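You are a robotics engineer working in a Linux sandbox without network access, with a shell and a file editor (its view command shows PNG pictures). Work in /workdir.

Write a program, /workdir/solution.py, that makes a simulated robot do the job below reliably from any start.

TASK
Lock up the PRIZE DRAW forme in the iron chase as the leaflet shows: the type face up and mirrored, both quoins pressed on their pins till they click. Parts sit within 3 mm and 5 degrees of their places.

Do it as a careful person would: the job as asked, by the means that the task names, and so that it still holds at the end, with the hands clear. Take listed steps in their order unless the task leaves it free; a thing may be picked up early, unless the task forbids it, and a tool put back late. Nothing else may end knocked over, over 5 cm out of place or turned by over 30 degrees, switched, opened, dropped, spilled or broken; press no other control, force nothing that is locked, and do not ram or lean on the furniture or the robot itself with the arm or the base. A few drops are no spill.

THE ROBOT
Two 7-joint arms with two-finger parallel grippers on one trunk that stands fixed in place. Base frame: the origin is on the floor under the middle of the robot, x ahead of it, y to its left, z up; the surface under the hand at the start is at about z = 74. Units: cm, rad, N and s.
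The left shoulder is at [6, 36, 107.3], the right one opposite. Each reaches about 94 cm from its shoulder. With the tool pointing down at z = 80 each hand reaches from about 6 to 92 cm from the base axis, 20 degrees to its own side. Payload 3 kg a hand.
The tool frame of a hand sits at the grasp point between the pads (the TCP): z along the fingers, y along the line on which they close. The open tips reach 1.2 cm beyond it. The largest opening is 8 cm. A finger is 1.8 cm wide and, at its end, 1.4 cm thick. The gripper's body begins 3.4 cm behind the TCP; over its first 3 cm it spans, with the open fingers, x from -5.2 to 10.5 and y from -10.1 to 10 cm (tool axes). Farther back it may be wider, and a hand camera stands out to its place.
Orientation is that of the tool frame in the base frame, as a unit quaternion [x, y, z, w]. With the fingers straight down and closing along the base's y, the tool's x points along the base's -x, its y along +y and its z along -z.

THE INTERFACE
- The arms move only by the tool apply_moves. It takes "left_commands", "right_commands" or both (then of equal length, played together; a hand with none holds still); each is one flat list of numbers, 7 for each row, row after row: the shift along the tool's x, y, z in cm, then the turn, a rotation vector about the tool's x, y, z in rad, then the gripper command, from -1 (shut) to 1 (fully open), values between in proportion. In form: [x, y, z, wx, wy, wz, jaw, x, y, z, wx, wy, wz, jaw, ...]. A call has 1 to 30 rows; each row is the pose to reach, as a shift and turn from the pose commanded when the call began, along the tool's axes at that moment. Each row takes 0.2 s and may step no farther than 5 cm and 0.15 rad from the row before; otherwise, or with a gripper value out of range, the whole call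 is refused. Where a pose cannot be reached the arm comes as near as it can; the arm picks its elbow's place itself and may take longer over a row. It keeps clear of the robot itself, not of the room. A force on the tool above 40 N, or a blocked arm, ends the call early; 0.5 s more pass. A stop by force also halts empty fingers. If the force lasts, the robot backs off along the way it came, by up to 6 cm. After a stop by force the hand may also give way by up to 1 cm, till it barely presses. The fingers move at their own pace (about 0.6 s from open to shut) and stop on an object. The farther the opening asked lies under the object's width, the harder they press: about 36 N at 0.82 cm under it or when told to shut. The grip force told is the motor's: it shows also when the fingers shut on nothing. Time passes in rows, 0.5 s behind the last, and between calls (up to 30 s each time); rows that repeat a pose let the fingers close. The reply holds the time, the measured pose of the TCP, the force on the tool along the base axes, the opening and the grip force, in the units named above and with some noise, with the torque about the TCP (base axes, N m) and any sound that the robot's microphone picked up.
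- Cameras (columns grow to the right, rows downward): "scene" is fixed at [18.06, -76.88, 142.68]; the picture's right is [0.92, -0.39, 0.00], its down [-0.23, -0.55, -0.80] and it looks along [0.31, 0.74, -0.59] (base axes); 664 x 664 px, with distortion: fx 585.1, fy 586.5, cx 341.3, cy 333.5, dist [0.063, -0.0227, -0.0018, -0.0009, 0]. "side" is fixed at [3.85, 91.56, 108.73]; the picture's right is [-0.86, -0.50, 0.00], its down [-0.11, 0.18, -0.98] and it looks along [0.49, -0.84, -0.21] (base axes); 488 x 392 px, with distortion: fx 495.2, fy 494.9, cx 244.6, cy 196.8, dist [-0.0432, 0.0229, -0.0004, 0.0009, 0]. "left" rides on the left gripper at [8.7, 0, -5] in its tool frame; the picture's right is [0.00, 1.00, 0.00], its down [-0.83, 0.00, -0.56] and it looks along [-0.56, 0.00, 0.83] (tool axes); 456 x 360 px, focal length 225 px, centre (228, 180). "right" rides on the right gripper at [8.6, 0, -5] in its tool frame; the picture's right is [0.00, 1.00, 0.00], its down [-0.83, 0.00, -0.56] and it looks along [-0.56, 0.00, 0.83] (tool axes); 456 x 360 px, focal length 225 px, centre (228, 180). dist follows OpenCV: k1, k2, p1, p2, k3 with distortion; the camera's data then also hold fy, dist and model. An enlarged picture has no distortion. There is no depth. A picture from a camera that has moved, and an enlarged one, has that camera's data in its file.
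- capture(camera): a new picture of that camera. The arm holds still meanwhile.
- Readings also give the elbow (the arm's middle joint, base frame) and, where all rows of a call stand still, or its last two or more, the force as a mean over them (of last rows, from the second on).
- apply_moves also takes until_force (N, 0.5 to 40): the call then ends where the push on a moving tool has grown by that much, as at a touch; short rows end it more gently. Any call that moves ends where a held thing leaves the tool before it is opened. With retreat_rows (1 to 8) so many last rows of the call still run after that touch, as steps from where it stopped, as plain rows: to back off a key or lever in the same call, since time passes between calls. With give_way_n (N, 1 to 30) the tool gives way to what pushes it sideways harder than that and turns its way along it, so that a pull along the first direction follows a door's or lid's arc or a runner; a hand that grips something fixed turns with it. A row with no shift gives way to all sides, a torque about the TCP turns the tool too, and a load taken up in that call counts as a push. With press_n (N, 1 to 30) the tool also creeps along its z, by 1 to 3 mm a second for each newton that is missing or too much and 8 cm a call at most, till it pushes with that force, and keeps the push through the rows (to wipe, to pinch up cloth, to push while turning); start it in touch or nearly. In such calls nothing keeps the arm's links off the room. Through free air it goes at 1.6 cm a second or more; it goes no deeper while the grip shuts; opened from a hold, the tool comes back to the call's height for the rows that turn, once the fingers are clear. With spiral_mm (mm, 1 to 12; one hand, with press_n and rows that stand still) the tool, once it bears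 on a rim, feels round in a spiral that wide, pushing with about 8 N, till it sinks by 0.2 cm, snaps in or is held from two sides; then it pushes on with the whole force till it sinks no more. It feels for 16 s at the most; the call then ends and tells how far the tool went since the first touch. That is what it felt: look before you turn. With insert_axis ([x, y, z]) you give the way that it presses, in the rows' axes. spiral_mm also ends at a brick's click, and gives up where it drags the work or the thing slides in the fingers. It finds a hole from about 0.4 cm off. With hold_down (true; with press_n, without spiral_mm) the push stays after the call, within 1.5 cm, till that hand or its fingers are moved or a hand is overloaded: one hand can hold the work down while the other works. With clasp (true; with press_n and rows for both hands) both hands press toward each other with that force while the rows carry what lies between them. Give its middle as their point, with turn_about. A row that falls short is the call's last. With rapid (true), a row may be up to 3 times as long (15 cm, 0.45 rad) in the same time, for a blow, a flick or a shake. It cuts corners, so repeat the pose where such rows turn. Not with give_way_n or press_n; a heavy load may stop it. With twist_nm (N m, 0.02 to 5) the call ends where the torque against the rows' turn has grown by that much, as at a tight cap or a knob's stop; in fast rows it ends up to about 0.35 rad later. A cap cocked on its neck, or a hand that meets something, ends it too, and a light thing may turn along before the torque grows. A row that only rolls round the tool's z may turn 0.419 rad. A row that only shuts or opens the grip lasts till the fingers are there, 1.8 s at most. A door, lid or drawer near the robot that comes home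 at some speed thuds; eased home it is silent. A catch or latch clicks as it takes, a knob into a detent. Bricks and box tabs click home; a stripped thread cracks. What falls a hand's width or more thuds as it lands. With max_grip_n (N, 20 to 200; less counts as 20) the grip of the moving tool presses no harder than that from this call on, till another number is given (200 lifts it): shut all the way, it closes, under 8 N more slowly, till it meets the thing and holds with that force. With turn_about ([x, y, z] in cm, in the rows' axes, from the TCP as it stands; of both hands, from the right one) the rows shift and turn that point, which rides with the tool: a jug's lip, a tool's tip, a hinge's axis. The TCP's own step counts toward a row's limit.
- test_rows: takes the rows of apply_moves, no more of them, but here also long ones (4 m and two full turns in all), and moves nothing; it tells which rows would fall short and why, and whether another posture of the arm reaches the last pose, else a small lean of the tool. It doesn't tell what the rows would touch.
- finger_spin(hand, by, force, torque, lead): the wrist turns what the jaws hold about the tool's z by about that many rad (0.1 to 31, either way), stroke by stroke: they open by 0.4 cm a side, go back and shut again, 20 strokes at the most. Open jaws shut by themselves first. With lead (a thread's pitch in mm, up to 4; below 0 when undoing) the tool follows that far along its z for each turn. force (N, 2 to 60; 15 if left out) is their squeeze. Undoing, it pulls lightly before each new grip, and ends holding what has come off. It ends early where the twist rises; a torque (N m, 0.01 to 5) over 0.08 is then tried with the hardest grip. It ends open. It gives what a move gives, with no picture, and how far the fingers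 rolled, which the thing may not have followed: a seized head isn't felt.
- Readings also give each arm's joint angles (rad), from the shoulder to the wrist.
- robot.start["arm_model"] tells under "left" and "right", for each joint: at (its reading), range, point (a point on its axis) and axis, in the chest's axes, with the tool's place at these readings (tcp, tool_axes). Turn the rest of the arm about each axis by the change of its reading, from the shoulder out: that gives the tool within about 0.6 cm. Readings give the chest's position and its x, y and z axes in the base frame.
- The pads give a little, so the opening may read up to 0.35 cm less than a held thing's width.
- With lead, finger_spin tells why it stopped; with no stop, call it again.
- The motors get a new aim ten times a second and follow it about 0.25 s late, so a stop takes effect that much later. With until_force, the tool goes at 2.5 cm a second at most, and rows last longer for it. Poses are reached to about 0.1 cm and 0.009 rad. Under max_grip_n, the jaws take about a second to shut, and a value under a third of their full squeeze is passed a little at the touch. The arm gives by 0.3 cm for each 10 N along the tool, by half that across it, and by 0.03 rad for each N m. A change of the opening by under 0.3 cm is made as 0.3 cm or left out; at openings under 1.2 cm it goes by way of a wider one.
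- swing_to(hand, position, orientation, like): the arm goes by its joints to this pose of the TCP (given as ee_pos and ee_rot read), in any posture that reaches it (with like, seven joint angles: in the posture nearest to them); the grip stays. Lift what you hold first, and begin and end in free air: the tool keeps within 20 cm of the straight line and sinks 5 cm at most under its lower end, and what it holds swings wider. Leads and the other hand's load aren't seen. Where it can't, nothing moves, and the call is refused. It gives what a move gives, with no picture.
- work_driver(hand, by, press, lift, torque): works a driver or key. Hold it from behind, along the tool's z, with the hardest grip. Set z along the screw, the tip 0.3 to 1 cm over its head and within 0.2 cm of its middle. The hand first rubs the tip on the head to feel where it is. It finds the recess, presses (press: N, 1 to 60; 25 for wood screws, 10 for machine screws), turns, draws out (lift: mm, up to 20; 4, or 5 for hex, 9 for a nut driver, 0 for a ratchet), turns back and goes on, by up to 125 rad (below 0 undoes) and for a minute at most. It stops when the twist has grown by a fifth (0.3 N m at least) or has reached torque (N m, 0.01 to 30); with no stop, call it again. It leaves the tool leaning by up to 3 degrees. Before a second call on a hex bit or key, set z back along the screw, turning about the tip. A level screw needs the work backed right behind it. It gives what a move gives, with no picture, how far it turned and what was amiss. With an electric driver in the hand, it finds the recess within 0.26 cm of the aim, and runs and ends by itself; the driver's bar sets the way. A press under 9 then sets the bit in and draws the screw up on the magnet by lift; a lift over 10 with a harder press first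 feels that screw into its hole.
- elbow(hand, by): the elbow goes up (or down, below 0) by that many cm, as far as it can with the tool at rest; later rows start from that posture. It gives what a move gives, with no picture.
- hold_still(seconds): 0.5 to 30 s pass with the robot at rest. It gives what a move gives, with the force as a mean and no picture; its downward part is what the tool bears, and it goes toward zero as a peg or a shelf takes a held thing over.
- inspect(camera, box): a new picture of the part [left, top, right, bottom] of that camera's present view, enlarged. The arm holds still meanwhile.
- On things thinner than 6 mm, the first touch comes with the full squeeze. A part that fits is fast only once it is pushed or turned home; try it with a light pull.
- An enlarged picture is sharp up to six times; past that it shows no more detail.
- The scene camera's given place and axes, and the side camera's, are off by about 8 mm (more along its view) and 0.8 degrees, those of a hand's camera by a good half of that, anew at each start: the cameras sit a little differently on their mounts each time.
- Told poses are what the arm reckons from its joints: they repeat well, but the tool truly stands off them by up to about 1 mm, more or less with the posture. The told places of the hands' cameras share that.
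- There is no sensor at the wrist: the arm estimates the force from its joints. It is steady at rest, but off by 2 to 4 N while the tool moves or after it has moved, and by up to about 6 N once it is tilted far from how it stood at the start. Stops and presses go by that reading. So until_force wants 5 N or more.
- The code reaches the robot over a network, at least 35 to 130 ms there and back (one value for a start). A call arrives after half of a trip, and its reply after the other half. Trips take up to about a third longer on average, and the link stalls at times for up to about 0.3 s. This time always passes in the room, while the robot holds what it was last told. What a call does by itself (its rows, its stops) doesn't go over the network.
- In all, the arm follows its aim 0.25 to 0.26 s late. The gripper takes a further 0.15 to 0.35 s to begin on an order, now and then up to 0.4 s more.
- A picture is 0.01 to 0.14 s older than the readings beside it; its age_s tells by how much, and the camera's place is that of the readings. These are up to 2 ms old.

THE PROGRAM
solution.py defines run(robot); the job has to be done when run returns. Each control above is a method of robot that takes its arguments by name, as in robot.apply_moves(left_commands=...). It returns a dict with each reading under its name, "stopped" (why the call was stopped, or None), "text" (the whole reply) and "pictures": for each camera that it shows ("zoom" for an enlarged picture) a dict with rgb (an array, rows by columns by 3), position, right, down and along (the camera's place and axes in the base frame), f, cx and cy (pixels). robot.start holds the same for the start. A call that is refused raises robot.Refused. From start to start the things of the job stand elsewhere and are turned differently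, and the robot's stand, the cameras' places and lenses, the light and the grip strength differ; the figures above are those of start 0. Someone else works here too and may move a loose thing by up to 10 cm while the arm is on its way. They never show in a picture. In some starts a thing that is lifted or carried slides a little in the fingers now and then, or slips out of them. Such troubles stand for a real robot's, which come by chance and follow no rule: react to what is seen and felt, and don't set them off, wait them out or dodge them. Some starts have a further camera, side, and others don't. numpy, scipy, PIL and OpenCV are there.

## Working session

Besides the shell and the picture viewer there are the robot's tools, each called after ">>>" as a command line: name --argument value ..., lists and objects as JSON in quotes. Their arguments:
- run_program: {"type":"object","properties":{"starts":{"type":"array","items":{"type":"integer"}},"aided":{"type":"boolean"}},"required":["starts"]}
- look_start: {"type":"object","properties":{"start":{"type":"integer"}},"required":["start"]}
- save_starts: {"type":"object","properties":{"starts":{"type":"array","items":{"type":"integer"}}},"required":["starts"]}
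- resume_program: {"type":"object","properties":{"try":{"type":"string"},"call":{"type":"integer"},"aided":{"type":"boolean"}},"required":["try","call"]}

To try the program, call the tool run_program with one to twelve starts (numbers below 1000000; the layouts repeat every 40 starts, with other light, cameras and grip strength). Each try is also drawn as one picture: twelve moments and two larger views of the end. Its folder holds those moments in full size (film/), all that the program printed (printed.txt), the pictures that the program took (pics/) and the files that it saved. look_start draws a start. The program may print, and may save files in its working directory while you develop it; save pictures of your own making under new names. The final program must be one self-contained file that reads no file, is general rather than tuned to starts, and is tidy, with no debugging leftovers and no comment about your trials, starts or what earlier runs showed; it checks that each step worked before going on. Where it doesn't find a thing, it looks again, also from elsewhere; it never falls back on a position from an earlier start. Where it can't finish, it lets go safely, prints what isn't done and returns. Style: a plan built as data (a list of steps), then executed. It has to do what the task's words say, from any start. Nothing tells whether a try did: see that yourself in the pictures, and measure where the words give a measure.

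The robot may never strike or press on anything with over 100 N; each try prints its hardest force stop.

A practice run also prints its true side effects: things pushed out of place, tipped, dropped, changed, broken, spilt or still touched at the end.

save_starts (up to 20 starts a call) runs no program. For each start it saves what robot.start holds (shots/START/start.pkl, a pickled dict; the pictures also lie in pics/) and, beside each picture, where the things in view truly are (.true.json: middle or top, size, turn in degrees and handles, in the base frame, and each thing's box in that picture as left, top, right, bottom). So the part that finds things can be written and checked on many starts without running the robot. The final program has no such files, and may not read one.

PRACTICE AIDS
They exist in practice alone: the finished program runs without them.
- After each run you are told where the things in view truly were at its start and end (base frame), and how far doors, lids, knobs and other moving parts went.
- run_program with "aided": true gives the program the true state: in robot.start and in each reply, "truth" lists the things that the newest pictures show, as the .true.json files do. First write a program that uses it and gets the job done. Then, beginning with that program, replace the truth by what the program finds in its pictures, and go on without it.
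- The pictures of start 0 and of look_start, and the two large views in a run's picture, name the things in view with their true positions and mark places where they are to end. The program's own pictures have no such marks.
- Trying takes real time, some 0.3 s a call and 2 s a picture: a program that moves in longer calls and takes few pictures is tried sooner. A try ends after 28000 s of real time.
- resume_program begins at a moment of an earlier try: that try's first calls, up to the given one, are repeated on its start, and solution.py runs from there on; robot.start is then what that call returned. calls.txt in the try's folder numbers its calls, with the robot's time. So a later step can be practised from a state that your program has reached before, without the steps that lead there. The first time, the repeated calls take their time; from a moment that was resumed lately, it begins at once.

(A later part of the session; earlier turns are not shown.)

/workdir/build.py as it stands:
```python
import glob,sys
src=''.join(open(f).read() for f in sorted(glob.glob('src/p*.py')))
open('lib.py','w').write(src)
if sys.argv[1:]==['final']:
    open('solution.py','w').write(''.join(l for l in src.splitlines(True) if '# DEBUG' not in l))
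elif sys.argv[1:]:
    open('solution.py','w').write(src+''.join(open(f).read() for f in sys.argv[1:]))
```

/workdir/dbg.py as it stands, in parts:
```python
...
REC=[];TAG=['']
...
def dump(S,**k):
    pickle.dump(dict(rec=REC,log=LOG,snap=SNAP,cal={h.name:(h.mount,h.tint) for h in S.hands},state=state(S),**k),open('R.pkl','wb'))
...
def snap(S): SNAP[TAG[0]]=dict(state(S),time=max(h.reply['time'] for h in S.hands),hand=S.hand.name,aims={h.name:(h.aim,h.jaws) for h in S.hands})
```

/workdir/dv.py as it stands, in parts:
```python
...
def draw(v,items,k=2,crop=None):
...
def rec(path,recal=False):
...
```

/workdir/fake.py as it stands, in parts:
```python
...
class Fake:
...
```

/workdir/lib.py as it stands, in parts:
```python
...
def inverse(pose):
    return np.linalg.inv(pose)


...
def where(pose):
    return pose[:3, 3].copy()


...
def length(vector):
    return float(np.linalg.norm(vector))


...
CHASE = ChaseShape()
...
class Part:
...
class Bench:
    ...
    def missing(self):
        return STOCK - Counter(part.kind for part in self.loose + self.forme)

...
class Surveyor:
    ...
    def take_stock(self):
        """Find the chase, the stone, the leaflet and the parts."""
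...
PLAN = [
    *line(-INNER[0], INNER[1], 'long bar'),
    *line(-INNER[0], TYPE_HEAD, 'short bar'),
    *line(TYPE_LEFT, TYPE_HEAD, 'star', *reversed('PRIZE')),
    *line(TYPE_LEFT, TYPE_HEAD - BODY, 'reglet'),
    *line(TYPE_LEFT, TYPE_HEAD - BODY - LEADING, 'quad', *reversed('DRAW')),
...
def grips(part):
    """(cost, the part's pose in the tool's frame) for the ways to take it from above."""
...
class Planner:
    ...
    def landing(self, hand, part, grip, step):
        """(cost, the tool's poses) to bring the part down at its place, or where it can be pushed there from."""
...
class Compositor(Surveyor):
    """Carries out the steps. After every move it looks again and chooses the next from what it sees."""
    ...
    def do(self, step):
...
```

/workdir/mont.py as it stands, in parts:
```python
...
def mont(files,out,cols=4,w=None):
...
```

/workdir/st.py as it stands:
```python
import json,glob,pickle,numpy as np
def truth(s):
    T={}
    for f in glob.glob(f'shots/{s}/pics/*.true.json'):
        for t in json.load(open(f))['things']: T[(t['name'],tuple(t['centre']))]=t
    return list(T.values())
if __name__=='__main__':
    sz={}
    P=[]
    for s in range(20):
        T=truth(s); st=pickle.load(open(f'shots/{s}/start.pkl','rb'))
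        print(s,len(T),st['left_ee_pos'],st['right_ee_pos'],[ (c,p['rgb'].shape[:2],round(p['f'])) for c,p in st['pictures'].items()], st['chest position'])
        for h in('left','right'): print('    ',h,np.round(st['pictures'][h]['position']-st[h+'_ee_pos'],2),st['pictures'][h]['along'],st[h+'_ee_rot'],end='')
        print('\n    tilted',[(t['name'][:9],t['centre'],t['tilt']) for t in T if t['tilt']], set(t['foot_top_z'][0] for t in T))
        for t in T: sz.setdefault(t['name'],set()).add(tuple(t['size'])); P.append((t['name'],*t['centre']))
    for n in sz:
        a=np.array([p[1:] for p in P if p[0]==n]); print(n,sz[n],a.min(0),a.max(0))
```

>>> run_program --starts '[4,2,13,18,6]'

```text
start 4: the program ran to its end; ended at 130 s after 80 calls; force stops 0; side effects: fm head is still touched; picture: runs/012_start4/film.png
truly, at the start (base frame, cm): letter p block middle [57.2, 30.9, 76.4], turned 24.0 degrees; letter r block middle [44.6, 22.0, 76.4], turned -109.0 degrees; letter i block middle [46.4, 30.6, 76.4], turned 61.0 degrees; letter z block middle [39.3, 39.7, 76.4], turned -59.0 degrees; letter e block middle [40.3, 28.8, 76.4], turned 12.0 degrees; star ornament middle [65.9, 32.3, 76.4], turned -74.0 degrees; letter d block middle [55.4, 39.6, 76.4], turned 153.0 degrees; letter r block middle [64.6, 39.8, 76.4], turned 103.0 degrees; letter a block middle [47.1, 41.9, 76.4], turned 52.0 degrees; letter w block middle [65.3, 21.8, 76.4], turned -180.0 degrees; metal quad middle [63.8, 13.4, 76.0], turned -133.0 degrees; long furniture bar middle [51.6, -13.6, 76.0], turned 0.0 degrees; long furniture bar middle [53.2, -20.3, 76.0], turned 0.0 degrees; thin reglet middle [55.7, -24.9, 76.0], turned 0.0 degrees; short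 furniture bar middle [59.2, -30.0, 76.0], turned -90.0 degrees; short furniture bar middle [43.6, -34.2, 76.0], turned 86.0 degrees
truly, at the end (base frame, cm): letter p block middle [57.2, 30.9, 76.4], turned 24.0 degrees; letter r block middle [44.6, 22.0, 76.4], turned -109.0 degrees; letter i block middle [46.4, 30.6, 76.4], turned 61.0 degrees; letter z block middle [39.3, 39.7, 76.4], turned -59.0 degrees; letter e block middle [40.3, 28.8, 76.4], turned 12.0 degrees; star ornament middle [65.9, 32.3, 76.4], turned -74.0 degrees; letter d block middle [55.4, 39.6, 76.4], turned 153.0 degrees; letter r block middle [64.6, 39.8, 76.4], turned 103.0 degrees; letter a block middle [47.1, 41.9, 76.4], turned 52.0 degrees; letter w block middle [65.3, 21.8, 76.4], turned -180.0 degrees; metal quad middle [63.8, 13.4, 76.0], turned -133.0 degrees; long furniture bar middle [55.3, 3.7, 134.1], turned 90.0 degrees; long furniture bar middle [53.2, -20.3, 76.0], turned 0.0 degrees; thin reglet middle [55.7, -24.9, 76.0], turned 0.0 degrees; short furniture bar middle [59.2, -30.0, 76.0], turned -90.0 degrees; short furniture bar middle [43.6, -34.2, 76.0], turned 86.0 degrees
scores 0.5159132631187315 0.8266916576248842
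t 72.7 34 [50.04  4.01 75.59] Counter() [('long bar', 0.59), ('P', 0.59), ('D', 0.59), ('R', 0.58), ('short quoin', 0.57), ('I', np.float64(0.45))]
0 long bar t 72.7 pic 34
   grasp right 1.88 [-4.78  0.    0.79] lean 0.0 open 3.39
   hover 0.91 [ 0.07  0.05 -0.  ] 0.0
   width 1.65 1.69 30.5
   in hand 0.95 1 [ 0.07 -0.    0.  ] [-0. -0. -0.]
   chase 0.77 [-0.02  0.1   0.  ] 0.0034
long bar: the long bar cannot go in as it is held
long bar: the long bar cannot go in as it is held
long bar: the long bar cannot go in as it is held
long bar: the long bar cannot go in as it is held
long bar: the long bar cannot go in as it is held
long bar: the long bar cannot go in as it is held
long bar: the long bar cannot go in as it is held
long bar: the long bar cannot go in as it is held
long bar: the long bar cannot go in as it is held
long bar: the long bar cannot go in as it is held
long bar: the long bar cannot go in as it is held
long bar: the long bar cannot go in as it is held
long bar: the long bar cannot go in as it is held
Traceback (most recent call last):
  File "solution.py", line 1493, in do
    self.put_in(self.hand, step)
    ~~~~~~~~~~~^^^^^^^^^^^^^^^^^
  File "solution.py", line 1362, in put_in
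    entry = course()[0]
            ~~~~~~^^
  File "solution.py", line 1358, in course
    raise Setback(f'the {step.kind} cannot go in as it is held')
<run_path>.Setback: the long bar cannot go in as it is held

During handling of the above exception, another exception occurred:

Traceback (most recent call last):
  File "solution.py", line 1551, in run
    TAG[0]=str(i);snap(S);print(i,st.kind,'t',S.hand.reply['time'],'pic',len(REC));S.do(st)
                                                                                   ~~~~^^^^
  File "solution.py", line 1511, in do
    self.recover()
    ~~~~~~~~~~~~^^
  File "solution.py", line 1484, in recover
    hand.move(shift(LIFT * Z) @ hand.aim, pace=1.5)
    ~~~~~~~~~^^^^^^^^^^^^^^^^^^^^^^^^^^^^^^^^^^^^^^
  File "solution.py", line 1540, in move
    try: return _move(self,*a,**k)
                ~~~~~^^^^^^^^^^^^^
  File "solution.py", line 889, in move
    raise Setback(stopped or 'a pose was out of reach')
<run_path>.Setback: a pose was out of reach

start 2: the program ran to its end; ended at 130 s after 80 calls; force stops 0; side effects: fm head is still touched; picture: runs/012_start2/film.png
truly, at the start (base frame, cm): letter p block middle [63.1, 33.9, 76.4], turned 68.0 degrees; letter r block middle [37.4, 42.5, 76.4], turned -130.0 degrees; letter i block middle [35.9, 5.5, 76.4], turned -3.0 degrees; letter z block middle [54.4, 41.3, 76.4], turned 6.0 degrees; letter e block middle [38.2, 32.8, 76.4], turned 116.0 degrees; star ornament middle [55.3, 24.5, 76.4], turned -90.0 degrees; letter d block middle [46.5, 35.1, 76.4], turned 38.0 degrees; letter r block middle [67.9, 41.7, 75.8], turned 0.0 degrees; letter a block middle [60.7, 40.3, 76.4], turned -101.0 degrees; letter w block middle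 [55.3, 31.5, 76.4], turned -90.0 degrees; metal quad middle [63.1, 24.5, 76.0], turned -90.0 degrees; long furniture bar middle [53.2, -15.5, 76.0], turned 0.0 degrees; long furniture bar middle [53.2, -20.3, 76.0], turned 0.0 degrees; thin reglet middle [55.7, -24.9, 76.0], turned 0.0 degrees; short furniture bar middle [58.7, -33.0, 76.0], turned 2.0 degrees; short furniture bar middle [47.9, -34.8, 76.0], turned 43.0 degrees
truly, at the end (base frame, cm): letter p block middle [63.1, 33.9, 76.4], turned 68.0 degrees; letter r block middle [37.4, 42.5, 76.4], turned -130.0 degrees; letter i block middle [35.9, 5.5, 76.4], turned -3.0 degrees; letter z block middle [54.4, 41.3, 76.4], turned 6.0 degrees; letter e block middle [38.2, 32.8, 76.4], turned 116.0 degrees; star ornament middle [55.3, 24.5, 76.4], turned -90.0 degrees; letter d block middle [46.5, 35.1, 76.4], turned 38.0 degrees; letter r block middle [67.9, 41.7, 75.8], turned 0.0 degrees; letter a block middle [60.7, 40.3, 76.4], turned -101.0 degrees; letter w block middle [55.3, 31.5, 76.4], turned -90.0 degrees; metal quad middle [63.1, 24.5, 76.0], turned -90.0 degrees; long furniture bar middle [55.4, 3.6, 134.2], turned -90.0 degrees; long furniture bar middle [53.2, -20.3, 76.0], turned 0.0 degrees; thin reglet middle [55.7, -24.9, 76.0], turned 0.0 degrees; short furniture bar middle [58.7, -33.0, 76.0], turned 2.0 degrees; short furniture bar middle [47.9, -34.8, 76.0], turned 43.0 degrees
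scores 0.6326586023852419 0.8847898478078634
t 69.8 34 [50.03  3.98 75.6 ] Counter({'I': 1}) [('P', 0.59), ('R', np.float64(0.59))]
0 long bar t 69.8 pic 34
   grasp right 1.88 [-4.78  0.    0.79] lean 0.0 open 3.39
   hover 0.9 [-0.03  0.05  0.02] 0.0
   width 1.65 1.69 25.4
   in hand 0.93 1 [ 0.04  0.01 -0.01] [ 0.   -0.01  0.  ]
   chase 0.81 [0.   0.03 0.  ] -0.0012
long bar: the long bar cannot go in as it is held
long bar: the long bar cannot go in as it is held
long bar: the long bar cannot go in as it is held
long bar: the long bar cannot go in as it is held
long bar: the long bar cannot go in as it is held
long bar: the long bar cannot go in as it is held
long bar: the long bar cannot go in as it is held
long bar: the long bar cannot go in as it is held
long bar: the long bar cannot go in as it is held
long bar: the long bar cannot go in as it is held
long bar: the long bar cannot go in as it is held
long bar: the long bar cannot go in as it is held
long bar: the long bar cannot go in as it is held
Traceback (most recent call last):
  File "solution.py", line 1493, in do
    self.put_in(self.hand, step)
    ~~~~~~~~~~~^^^^^^^^^^^^^^^^^
  File "solution.py", line 1362, in put_in
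    entry = course()[0]
            ~~~~~~^^
  File "solution.py", line 1358, in course
    raise Setback(f'the {step.kind} cannot go in as it is held')
<run_path>.Setback: the long bar cannot go in as it is held

During handling of the above exception, another exception occurred:

Traceback (most recent call last):
  File "solution.py", line 1551, in run
    TAG[0]=str(i);snap(S);print(i,st.kind,'t',S.hand.reply['time'],'pic',len(REC));S.do(st)
                                                                                   ~~~~^^^^
  File "solution.py", line 1511, in do
    self.recover()
    ~~~~~~~~~~~~^^
  File "solution.py", line 1484, in recover
    hand.move(shift(LIFT * Z) @ hand.aim, pace=1.5)
    ~~~~~~~~~^^^^^^^^^^^^^^^^^^^^^^^^^^^^^^^^^^^^^^
  File "solution.py", line 1540, in move
    try: return _move(self,*a,**k)
                ~~~~~^^^^^^^^^^^^^
  File "solution.py", line 889, in move
    raise Setback(stopped or 'a pose was out of reach')
<run_path>.Setback: a pose was out of reach

start 13: the program ran to its end; ended at 125 s after 78 calls; force stops 0; side effects: fm head is still touched; picture: runs/012_start13/film.png
truly, at the start (base frame, cm): letter p block middle [63.4, 21.4, 76.4], turned 87.0 degrees; letter r block middle [77.2, 29.1, 76.4], turned 88.0 degrees; letter i block middle [63.1, 38.9, 76.4], turned -163.0 degrees; letter z block middle [68.5, 43.8, 76.1], turned 154.0 degrees; letter e block middle [56.4, 32.1, 76.4], turned 77.0 degrees; star ornament middle [70.3, 24.5, 76.4], turned -90.0 degrees; letter d block middle [64.0, 27.6, 76.4], turned -5.0 degrees; letter r block middle [79.3, 40.8, 76.4], turned -67.0 degrees; letter a block middle [49.9, 37.1, 76.1], turned 91.0 degrees; letter w block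 middle [70.3, 31.5, 76.4], turned -90.0 degrees; metal quad middle [56.4, 25.1, 76.0], turned -29.0 degrees; long furniture bar middle [68.2, -15.5, 76.0], turned 0.0 degrees; long furniture bar middle [68.2, -20.3, 76.0], turned 0.0 degrees; thin reglet middle [72.1, -27.2, 76.0], turned -164.0 degrees; short furniture bar middle [76.8, -36.3, 75.5], turned 77.0 degrees; short furniture bar middle [56.0, -35.4, 75.9], turned 52.0 degrees
truly, at the end (base frame, cm): letter p block middle [63.4, 21.4, 76.4], turned 87.0 degrees; letter r block middle [77.2, 29.1, 76.4], turned 88.0 degrees; letter i block middle [63.1, 38.9, 76.4], turned -163.0 degrees; letter z block middle [68.5, 43.8, 76.1], turned 154.0 degrees; letter e block middle [56.4, 32.1, 76.4], turned 77.0 degrees; star ornament middle [70.3, 24.5, 76.4], turned -90.0 degrees; letter d block middle [64.0, 27.6, 76.4], turned -5.0 degrees; letter r block middle [79.3, 40.8, 76.4], turned -67.0 degrees; letter a block middle [49.9, 37.1, 76.1], turned 91.0 degrees; letter w block middle [70.3, 31.5, 76.4], turned -90.0 degrees; metal quad middle [56.4, 25.1, 76.0], turned -29.0 degrees; long furniture bar middle [70.4, 3.8, 119.5], turned 89.0 degrees; long furniture bar middle [68.2, -20.3, 76.0], turned 0.0 degrees; thin reglet middle [72.1, -27.2, 76.0], turned -164.0 degrees; short furniture bar middle [76.8, -36.3, 75.5], turned 77.0 degrees; short furniture bar middle [56.0, -35.4, 75.9], turned 52.0 degrees
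scores 0.5921793714950955 0.9211793813305745
t 71.7 34 [65.06  4.04 75.63] Counter() [('I', 0.58)]
0 long bar t 71.7 pic 34
   grasp right 2.9 [-9.55  0.    0.79] lean 0.0 open 3.39
   hover 0.94 [ 0.01  0.11 -0.01] 0.0
   width 1.63 1.69 28.8
   in hand 0.92 1 [-0.14  0.   -0.04] [-0.   -0.01  0.  ]
   chase 0.78 [-0.04  0.03  0.  ] 0.0007
long bar: the long bar cannot go in as it is held
long bar: the long bar cannot go in as it is held
long bar: the long bar cannot go in as it is held
long bar: the long bar cannot go in as it is held
long bar: the long bar cannot go in as it is held
long bar: the long bar cannot go in as it is held
long bar: the long bar cannot go in as it is held
long bar: the long bar cannot go in as it is held
long bar: the long bar cannot go in as it is held
long bar: the long bar cannot go in as it is held
Traceback (most recent call last):
  File "solution.py", line 1493, in do
    self.put_in(self.hand, step)
    ~~~~~~~~~~~^^^^^^^^^^^^^^^^^
  File "solution.py", line 1362, in put_in
    entry = course()[0]
            ~~~~~~^^
  File "solution.py", line 1358, in course
    raise Setback(f'the {step.kind} cannot go in as it is held')
<run_path>.Setback: the long bar cannot go in as it is held

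During handling of the above exception, another exception occurred:

Traceback (most recent call last):
  File "solution.py", line 1551, in run
    TAG[0]=str(i);snap(S);print(i,st.kind,'t',S.hand.reply['time'],'pic',len(REC));S.do(st)
                                                                                   ~~~~^^^^
  File "solution.py", line 1511, in do
    self.recover()
    ~~~~~~~~~~~~^^
  File "solution.py", line 1484, in recover
    hand.move(shift(LIFT * Z) @ hand.aim, pace=1.5)
    ~~~~~~~~~^^^^^^^^^^^^^^^^^^^^^^^^^^^^^^^^^^^^^^
  File "solution.py", line 1540, in move
    try: return _move(self,*a,**k)
                ~~~~~^^^^^^^^^^^^^
  File "solution.py", line 889, in move
    raise Setback(stopped or 'a pose was out of reach')
<run_path>.Setback: a pose was out of reach

start 18: the program ran to its end; ended at 150 s after 80 calls; force stops 0; side effects: none; picture: runs/012_start18/film.png
truly, at the start (base frame, cm): letter p block middle [60.5, 21.7, 76.4], turned 151.0 degrees; letter r block middle [58.5, 42.8, 76.4], turned -1.0 degrees; letter i block middle [51.1, 30.4, 76.4], turned 8.0 degrees; letter z block middle [64.8, 43.9, 76.1], turned -54.0 degrees; letter e block middle [49.1, 23.5, 76.4], turned -40.0 degrees; star ornament middle [44.4, 8.6, 76.0], turned 87.0 degrees; letter d block middle [75.2, 16.2, 76.4], turned -52.0 degrees; letter r block middle [71.7, 38.4, 76.4], turned 90.0 degrees; letter a block middle [49.7, 38.5, 76.4], turned -90.0 degrees; letter w block middle [59.1, 32.0, 76.4], turned -146.0 degrees; metal quad middle [66.7, 23.9, 76.0], turned 156.0 degrees; long furniture bar middle [63.2, -15.5, 76.0], turned 0.0 degrees; long furniture bar middle [76.6, -21.3, 76.0], turned 179.0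 degrees; thin reglet middle [46.9, -8.1, 76.0], turned 99.0 degrees; short furniture bar middle [74.4, 0.7, 76.0], turned 158.0 degrees; short furniture bar middle [50.1, -32.0, 76.0], turned -41.0 degrees
truly, at the end (base frame, cm): letter p block middle [60.5, 21.7, 76.4], turned 151.0 degrees; letter r block middle [58.5, 42.8, 76.4], turned -1.0 degrees; letter i block middle [51.1, 30.4, 76.4], turned 8.0 degrees; letter z block middle [64.8, 43.9, 76.1], turned -54.0 degrees; letter e block middle [49.1, 23.5, 76.4], turned -40.0 degrees; star ornament middle [44.4, 8.6, 76.0], turned 87.0 degrees; letter d block middle [75.2, 16.2, 76.4], turned -52.0 degrees; letter r block middle [71.7, 38.4, 76.4], turned 90.0 degrees; letter a block middle [49.7, 38.5, 76.4], turned -90.0 degrees; letter w block middle [59.1, 32.0, 76.4], turned -146.0 degrees; metal quad middle [66.7, 23.9, 76.0], turned 156.0 degrees; long furniture bar middle [67.5, 4.0, 76.4], turned -90.0 degrees; long furniture bar middle [76.6, -21.3, 76.0], turned 179.0 degrees; thin reglet middle [46.9, -8.1, 76.0], turned 99.0 degrees; short furniture bar middle [74.4, 0.7, 76.0], turned 158.0 degrees; short furniture bar middle [50.1, -32.0, 76.0], turned -41.0 degrees
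scores 0.48890738080435087 0.7528126620016253
t 78.2 34 [60.    3.99 75.59] Counter({'R': 1, 'I': 1}) [('W', 0.59), ('E', 0.57), ('short quoin', 0.45)]
0 long bar t 78.2 pic 34
   grasp right 4.88 [-4.78  0.    1.29] lean 0.0 open 3.39
   hover 0.93 [ 0.04 -0.    0.01] 0.0
   width 1.62 1.69 33.0
   in hand 0.97 1 [-0.03  0.    0.01] [ 0.   -0.01  0.  ]
   chase 0.92 [-0.04  0.    0.  ] 0.0021
   landing [array([ 0.33, -0.35,  1.2 ]), array([-0.18,  0.16,  1.2 ]), array([-0.16,  0.16,  0.66])]
   chase 0.88 [0.09 0.02 0.  ] -0.0025
   seen 0.87 off [ 0.14 -0.17  0.  ] slope 0.0 lag [np.float64(0.21), np.float64(0.14)]
   push [0. 1. 0.] right 0 [0.41 4.76 1.6 ] [0.41 5.49 1.6 ] -0.0
   chase 0.79 [ 0.   -0.05  0.  ] 0.0058
   seen 0.44 off [ 0.39 -0.03  0.32] slope 0.016 lag [np.float64(0.09), np.float64(0.4)]
Traceback (most recent call last):
  File "solution.py", line 1551, in run
    TAG[0]=str(i);snap(S);print(i,st.kind,'t',S.hand.reply['time'],'pic',len(REC));S.do(st)
                                                                                   ~~~~^^^^
  File "solution.py", line 1496, in do
    self.fetch(step)
    ~~~~~~~~~~^^^^^^
  File "solution.py", line 1471, in fetch
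    self.set_aside(max(parts, key=lambda part: part.is_face_up), step)
    ~~~~~~~~~~~~~~^^^^^^^^^^^^^^^^^^^^^^^^^^^^^^^^^^^^^^^^^^^^^^^^^^^^
  File "solution.py", line 1445, in set_aside
    found = cheapest(options, work_out)
  File "solution.py", line 1112, in cheapest
    found = work_out(*arguments)
  File "solution.py", line 1438, in work_out
    if planner.set_down(hand, part, grip, pose @ twin):
       ~~~~~~~~~~~~~~~~^^^^^^^^^^^^^^^^^^^^^^^^^^^^^^^
ValueError: The truth value of an array with more than one element is ambiguous. Use a.any() or a.all()

start 6: the program ran to its end; ended at 315 s after 164 calls; force stops 0; side effects: none; picture: runs/012_start6/film.png
truly, at the start (base frame, cm): letter p block middle [57.7, 38.0, 76.4], turned 152.0 degrees; letter r block middle [71.6, 30.0, 76.4], turned 15.0 degrees; letter i block middle [73.4, 1.0, 76.4], turned 2.0 degrees; letter z block middle [47.0, 43.9, 76.1], turned 131.0 degrees; letter e block middle [47.6, 35.8, 76.4], turned -44.0 degrees; star ornament middle [46.0, 12.3, 76.4], turned 109.0 degrees; letter d block middle [51.2, 24.3, 76.4], turned -172.0 degrees; letter r block middle [67.7, 38.9, 76.4], turned -17.0 degrees; letter a block middle [59.2, 22.5, 76.4], turned 168.0 degrees; letter w block middle [65.3, 31.5, 76.4], turned -90.0 degrees; metal quad middle [71.8, 21.5, 76.0], turned 43.0 degrees; long furniture bar middle [66.4, -14.8, 76.0], turned -7.0 degrees; long furniture bar middle [63.2, -20.3, 76.0], turned 0.0 degrees; thin reglet middle [58.8, -30.9, 76.0], turned -42.0 degrees; short furniture bar middle [75.8, -30.9, 76.0], turned -79.0 degrees; short furniture bar middle [46.0, -23.7, 76.0], turned 23.0 degrees
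truly, at the end (base frame, cm): letter p block middle [57.7, 38.0, 76.4], turned 152.0 degrees; letter r block middle [71.6, 30.0, 76.4], turned 15.0 degrees; letter i block middle [73.4, 1.0, 76.4], turned 2.0 degrees; letter z block middle [64.2, 5.9, 76.8], turned -90.0 degrees; letter e block middle [64.2, 8.7, 76.8], turned -90.0 degrees; star ornament middle [64.2, 12.0, 76.8], turned -90.0 degrees; letter d block middle [51.2, 24.3, 76.4], turned -172.0 degrees; letter r block middle [67.7, 38.9, 76.4], turned -17.0 degrees; letter a block middle [59.2, 22.5, 76.4], turned 168.0 degrees; letter w block middle [65.3, 31.5, 76.4], turned -90.0 degrees; metal quad middle [71.8, 21.5, 76.0], turned 43.0 degrees; long furniture bar middle [66.4, -14.8, 76.0], turned -7.0 degrees; long furniture bar middle [67.6, 4.2, 76.4], turned 90.0 degrees; thin reglet middle [58.8, -30.9, 76.0], turned -42.0 degrees; short furniture bar middle [75.8, -30.9, 76.0], turned -79.0 degrees; short furniture bar middle [61.0, 15.1, 76.4], turned -90.0 degrees
2.25] [-4.7   4.17  2.25] 1.6
   chase 0.81 [-0.01 -0.02  0.  ] 0.0001
   seen 0.91 off [ 0.03 -0.02  0.  ] slope 0.0 lag [np.float64(0.02), np.float64(0.04)]
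3 E t 235.8 pic 46
   grasp left 1.11 [-0.    0.    1.41] lean 0.0 open 6.78
   hover 0.96 [ 0.06  0.03 -0.04] 0.0
   width 4.98 5.08 28.2
   in hand 0.66 1 [ 0.02 -0.    0.05] [-0.    0.01 -0.  ]
   chase 0.79 [-0.07 -0.03  0.  ] -0.0013
   landing [array([ 0.35, -0.35,  0.31]), array([-0.16,  0.16,  0.31])]
   chase 0.81 [0.05 0.08 0.  ] 0.0024
   seen 0.88 off [ 0.06 -0.03 -0.  ] slope 0.0 lag [np.float64(0.03), np.float64(0.08)]
4 Z t 260.3 pic 49
   grasp left 1.9 [-0.    0.    1.41] lean 0.39 open 6.78
   hover 0.93 [ 0.06  0.07 -0.17] 0.387
   width 4.98 5.08 28.5
   in hand 0.62 1 [-0.23 -0.01 -0.01] [-0.    0.01 -0.  ]
   chase 0.64 [-0.06 -0.08  0.  ] -0.0031
   landing [array([ 0.35, -0.35,  0.37]), array([-0.16,  0.16,  0.37])]
   chase 0.78 [0.05 0.1  0.  ] 0.0022
   seen 0.86 off [ 0.1  -0.05 -0.  ] slope 0.0 lag [np.float64(0.06), np.float64(0.11)]
   push [-1. -0. -0.] left 0 [1.08 4.17 1.6 ] [0.42 4.17 1.6 ] 3.1
   chase 0.77 [-0.02 -0.06  0.  ] 0.0018
   seen 0.84 off [ 0.09 -0.06  0.  ] slope 0.0 lag [np.float64(0.06), np.float64(0.1)]
5 I t 303.5 pic 53
I: no I is to be seen
I: no I is to be seen
I: no I is to be seen
I: no I is to be seen
I: no I is to be seen
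I: no I is to be seen
I: no I is to be seen
I: no I is to be seen
I: no I is to be seen
Traceback (most recent call last):
  File "solution.py", line 1496, in do
    self.fetch(step)
    ~~~~~~~~~~^^^^^^
  File "solution.py", line 1468, in fetch
    raise Setback(f'no {step.kind} is to be seen')
<run_path>.Setback: no I is to be seen

During handling of the above exception, another exception occurred:

Traceback (most recent call last):
  File "solution.py", line 1551, in run
    TAG[0]=str(i);snap(S);print(i,st.kind,'t',S.hand.reply['time'],'pic',len(REC));S.do(st)
                                                                                   ~~~~^^^^
  File "solution.py", line 1511, in do
    self.recover()
    ~~~~~~~~~~~~^^
  File "solution.py", line 1484, in recover
    hand.move(shift(LIFT * Z) @ hand.aim, pace=1.5)
    ~~~~~~~~~^^^^^^^^^^^^^^^^^^^^^^^^^^^^^^^^^^^^^^
  File "solution.py", line 1540, in move
    try: return _move(self,*a,**k)
                ~~~~~^^^^^^^^^^^^^
  File "solution.py", line 889, in move
    raise Setback(stopped or 'a pose was out of reach')
<run_path>.Setback: a pose was out of reach
```

```bash
cd /workdir && cat >> dbg.py <<'E'
import builtins,sys
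_LOGF=open('log.txt','w')
def _fmt(a):
    if isinstance(a,(float,np.floating)): return '%.3g'%a if abs(a)<10 else '%.1f'%a
    if isinstance(a,(list,tuple)): return '['+' '.join(map(_fmt,a))+']'
    if isinstance(a,np.ndarray): return '['+' '.join('%g'%(round(float(x),2)+0) for x in a.ravel())+']'
    return str(a)
def print(*a): builtins.print(*map(_fmt,a),file=_LOGF,flush=True)
E
cat > x3.py <<'E'
def run(robot):
    S=Compositor(robot);i=-1
    try:
        TAG[0]='stock';S.take_stock()
        print('t',S.hand.reply['time'],len(REC),where(S.bench.chase),S.bench.missing(),[(p.kind,p.score) for p in S.bench.loose if p.score<.6])
        for i,st in enumerate(PLAN):
            TAG[0]=str(i);snap(S);print(i,st.kind,'t',S.hand.reply['time'],'pic',len(REC));S.do(st)
        i='ALL'
    except Exception as e: print(traceback.format_exc()[-900:]);builtins.print(repr(e))
    builtins.print('reached',i)
    dump(S)
E
python build.py dbg.py x3.py; head -30 runs/012_start6/printed.txt; python - <<'E'
from dv import *
from fake import Fake
V,B,R=rec('012_start4')
S=Compositor(Fake(4));S.bench.__dict__.update(B.__dict__);h=S.hands[0]
p=Part('long bar',[q for q in R['snap']['0']['loose'] if q[0]=='long bar'][0][1])
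for c,g in grips(p):
    if length(where(inverse(g))-[-4.78,0,.79])<.03: print(g[0,0],(S.planner.landing(h,p,g,PLAN[0]) or [0])[0])
print([(l['elbow'].round()) for l in R['log'][::6]])
V2,B2,R2=rec('012_start18');V3,B3,_=rec('012_start6')
mont([draw(v,[(CHASE,b.chase)]+[(p.shape,p.pose) for p in b.loose+b.forme]) for v,b in((V[-1],B),(V2[-1],B2),(V3[-3],B3),(V3[-1],B3))],'v/a.png',2)
E
```

```text
scores 0.535846222784345 0.7658427849229316
t 76.3 34 [59.96  4.01 75.56] Counter({'I': 1}) [('P', 0.59), ('W', 0.58), ('Z', np.float64(0.56)), ('E', 0.56), ('short quoin', np.float64(0.54))]
0 long bar t 76.3 pic 34
   grasp right 4.88 [-4.78  0.    1.29] lean 0.0 open 3.39
   hover 0.93 [-0.03 -0.    0.01] 0.0
   width 1.62 1.69 27.9
   in hand 0.94 1 [ 0.  0. -0.] [ 0. -0.  0.]
   chase 0.82 [-0.07  0.11  0.  ] 0.0036
   landing [array([ 0.33, -0.35,  1.2 ]), array([-0.18,  0.16,  1.2 ]), array([-0.16,  0.16,  0.68])]
   chase 0.91 [0.18 0.03 0.  ] 0.0021
   seen 0.98 off [ 0.13 -0.15 -0.  ] slope 0.0 lag [np.float64(0.18), np.float64(0.13)]
   push [0. 1. 0.] right 0 [1.61 4.78 1.6 ] [1.61 5.49 1.6 ] -0.0
   chase 0.64 [-0.   -0.01  0.  ] 0.0009
   seen 0.91 off [ 0.08 -0.04  0.  ] slope 0.0 lag [np.float64(0.08), np.float64(0.08)]
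1 short bar t 141.5 pic 38
   grasp left 1.68 [0.   1.14 0.79] lean 0.0 open 3.81
   hover 0.99 [0.03 0.01 0.02] 0.0
   width 2.02 2.11 27.5
   in hand 0.88 1 [ 0.03 -0.02  0.1 ] [-0.   -0.02 -0.  ]
   chase 0.74 [0.05 0.06 0.  ] 0.0002
   landing [array([ 2.15, -0.35,  0.18]), array([1.8 , 0.16, 0.18])]
   chase 0.8 [ 0.01 -0.04  0.  ] 0.0049
   seen 0.97 off [ 1.97 -0.06 -0.01] slope 0.0 lag [np.float64(0.07), np.float64(2.01)]
   push [-1. -0. -0.] left 0 [-6.16  1.    1.6 ] [-8.7  1.   1.6] 1.6
   chase 0.74 [-0.04 -0.02  0.  ] -0.0006
   seen 0.98 off [ 0.02 -0.07 -0.01] slope 0.0 lag [np.float64(0.07), np.float64(0.03)]
2 star t 195.3 pic 42
   grasp left 1.08 [0.   0.   1.41] lean 0.0 open 5.7
   hover 0.79 [ 0.07 -0.01 -0.01] 0.0
   width 3.89 4.0 28.2
-1.0 0
1.0 0
[array([ 18., -31., 137.]), array([ 19.,  30., 137.]), array([ 22., -25., 134.]), array([ 24., -26., 132.]), array([ 12.,  35., 139.]), array([ 24., -27., 133.]), array([ 21., -28., 135.]), array([ 19., -29., 137.])]
```

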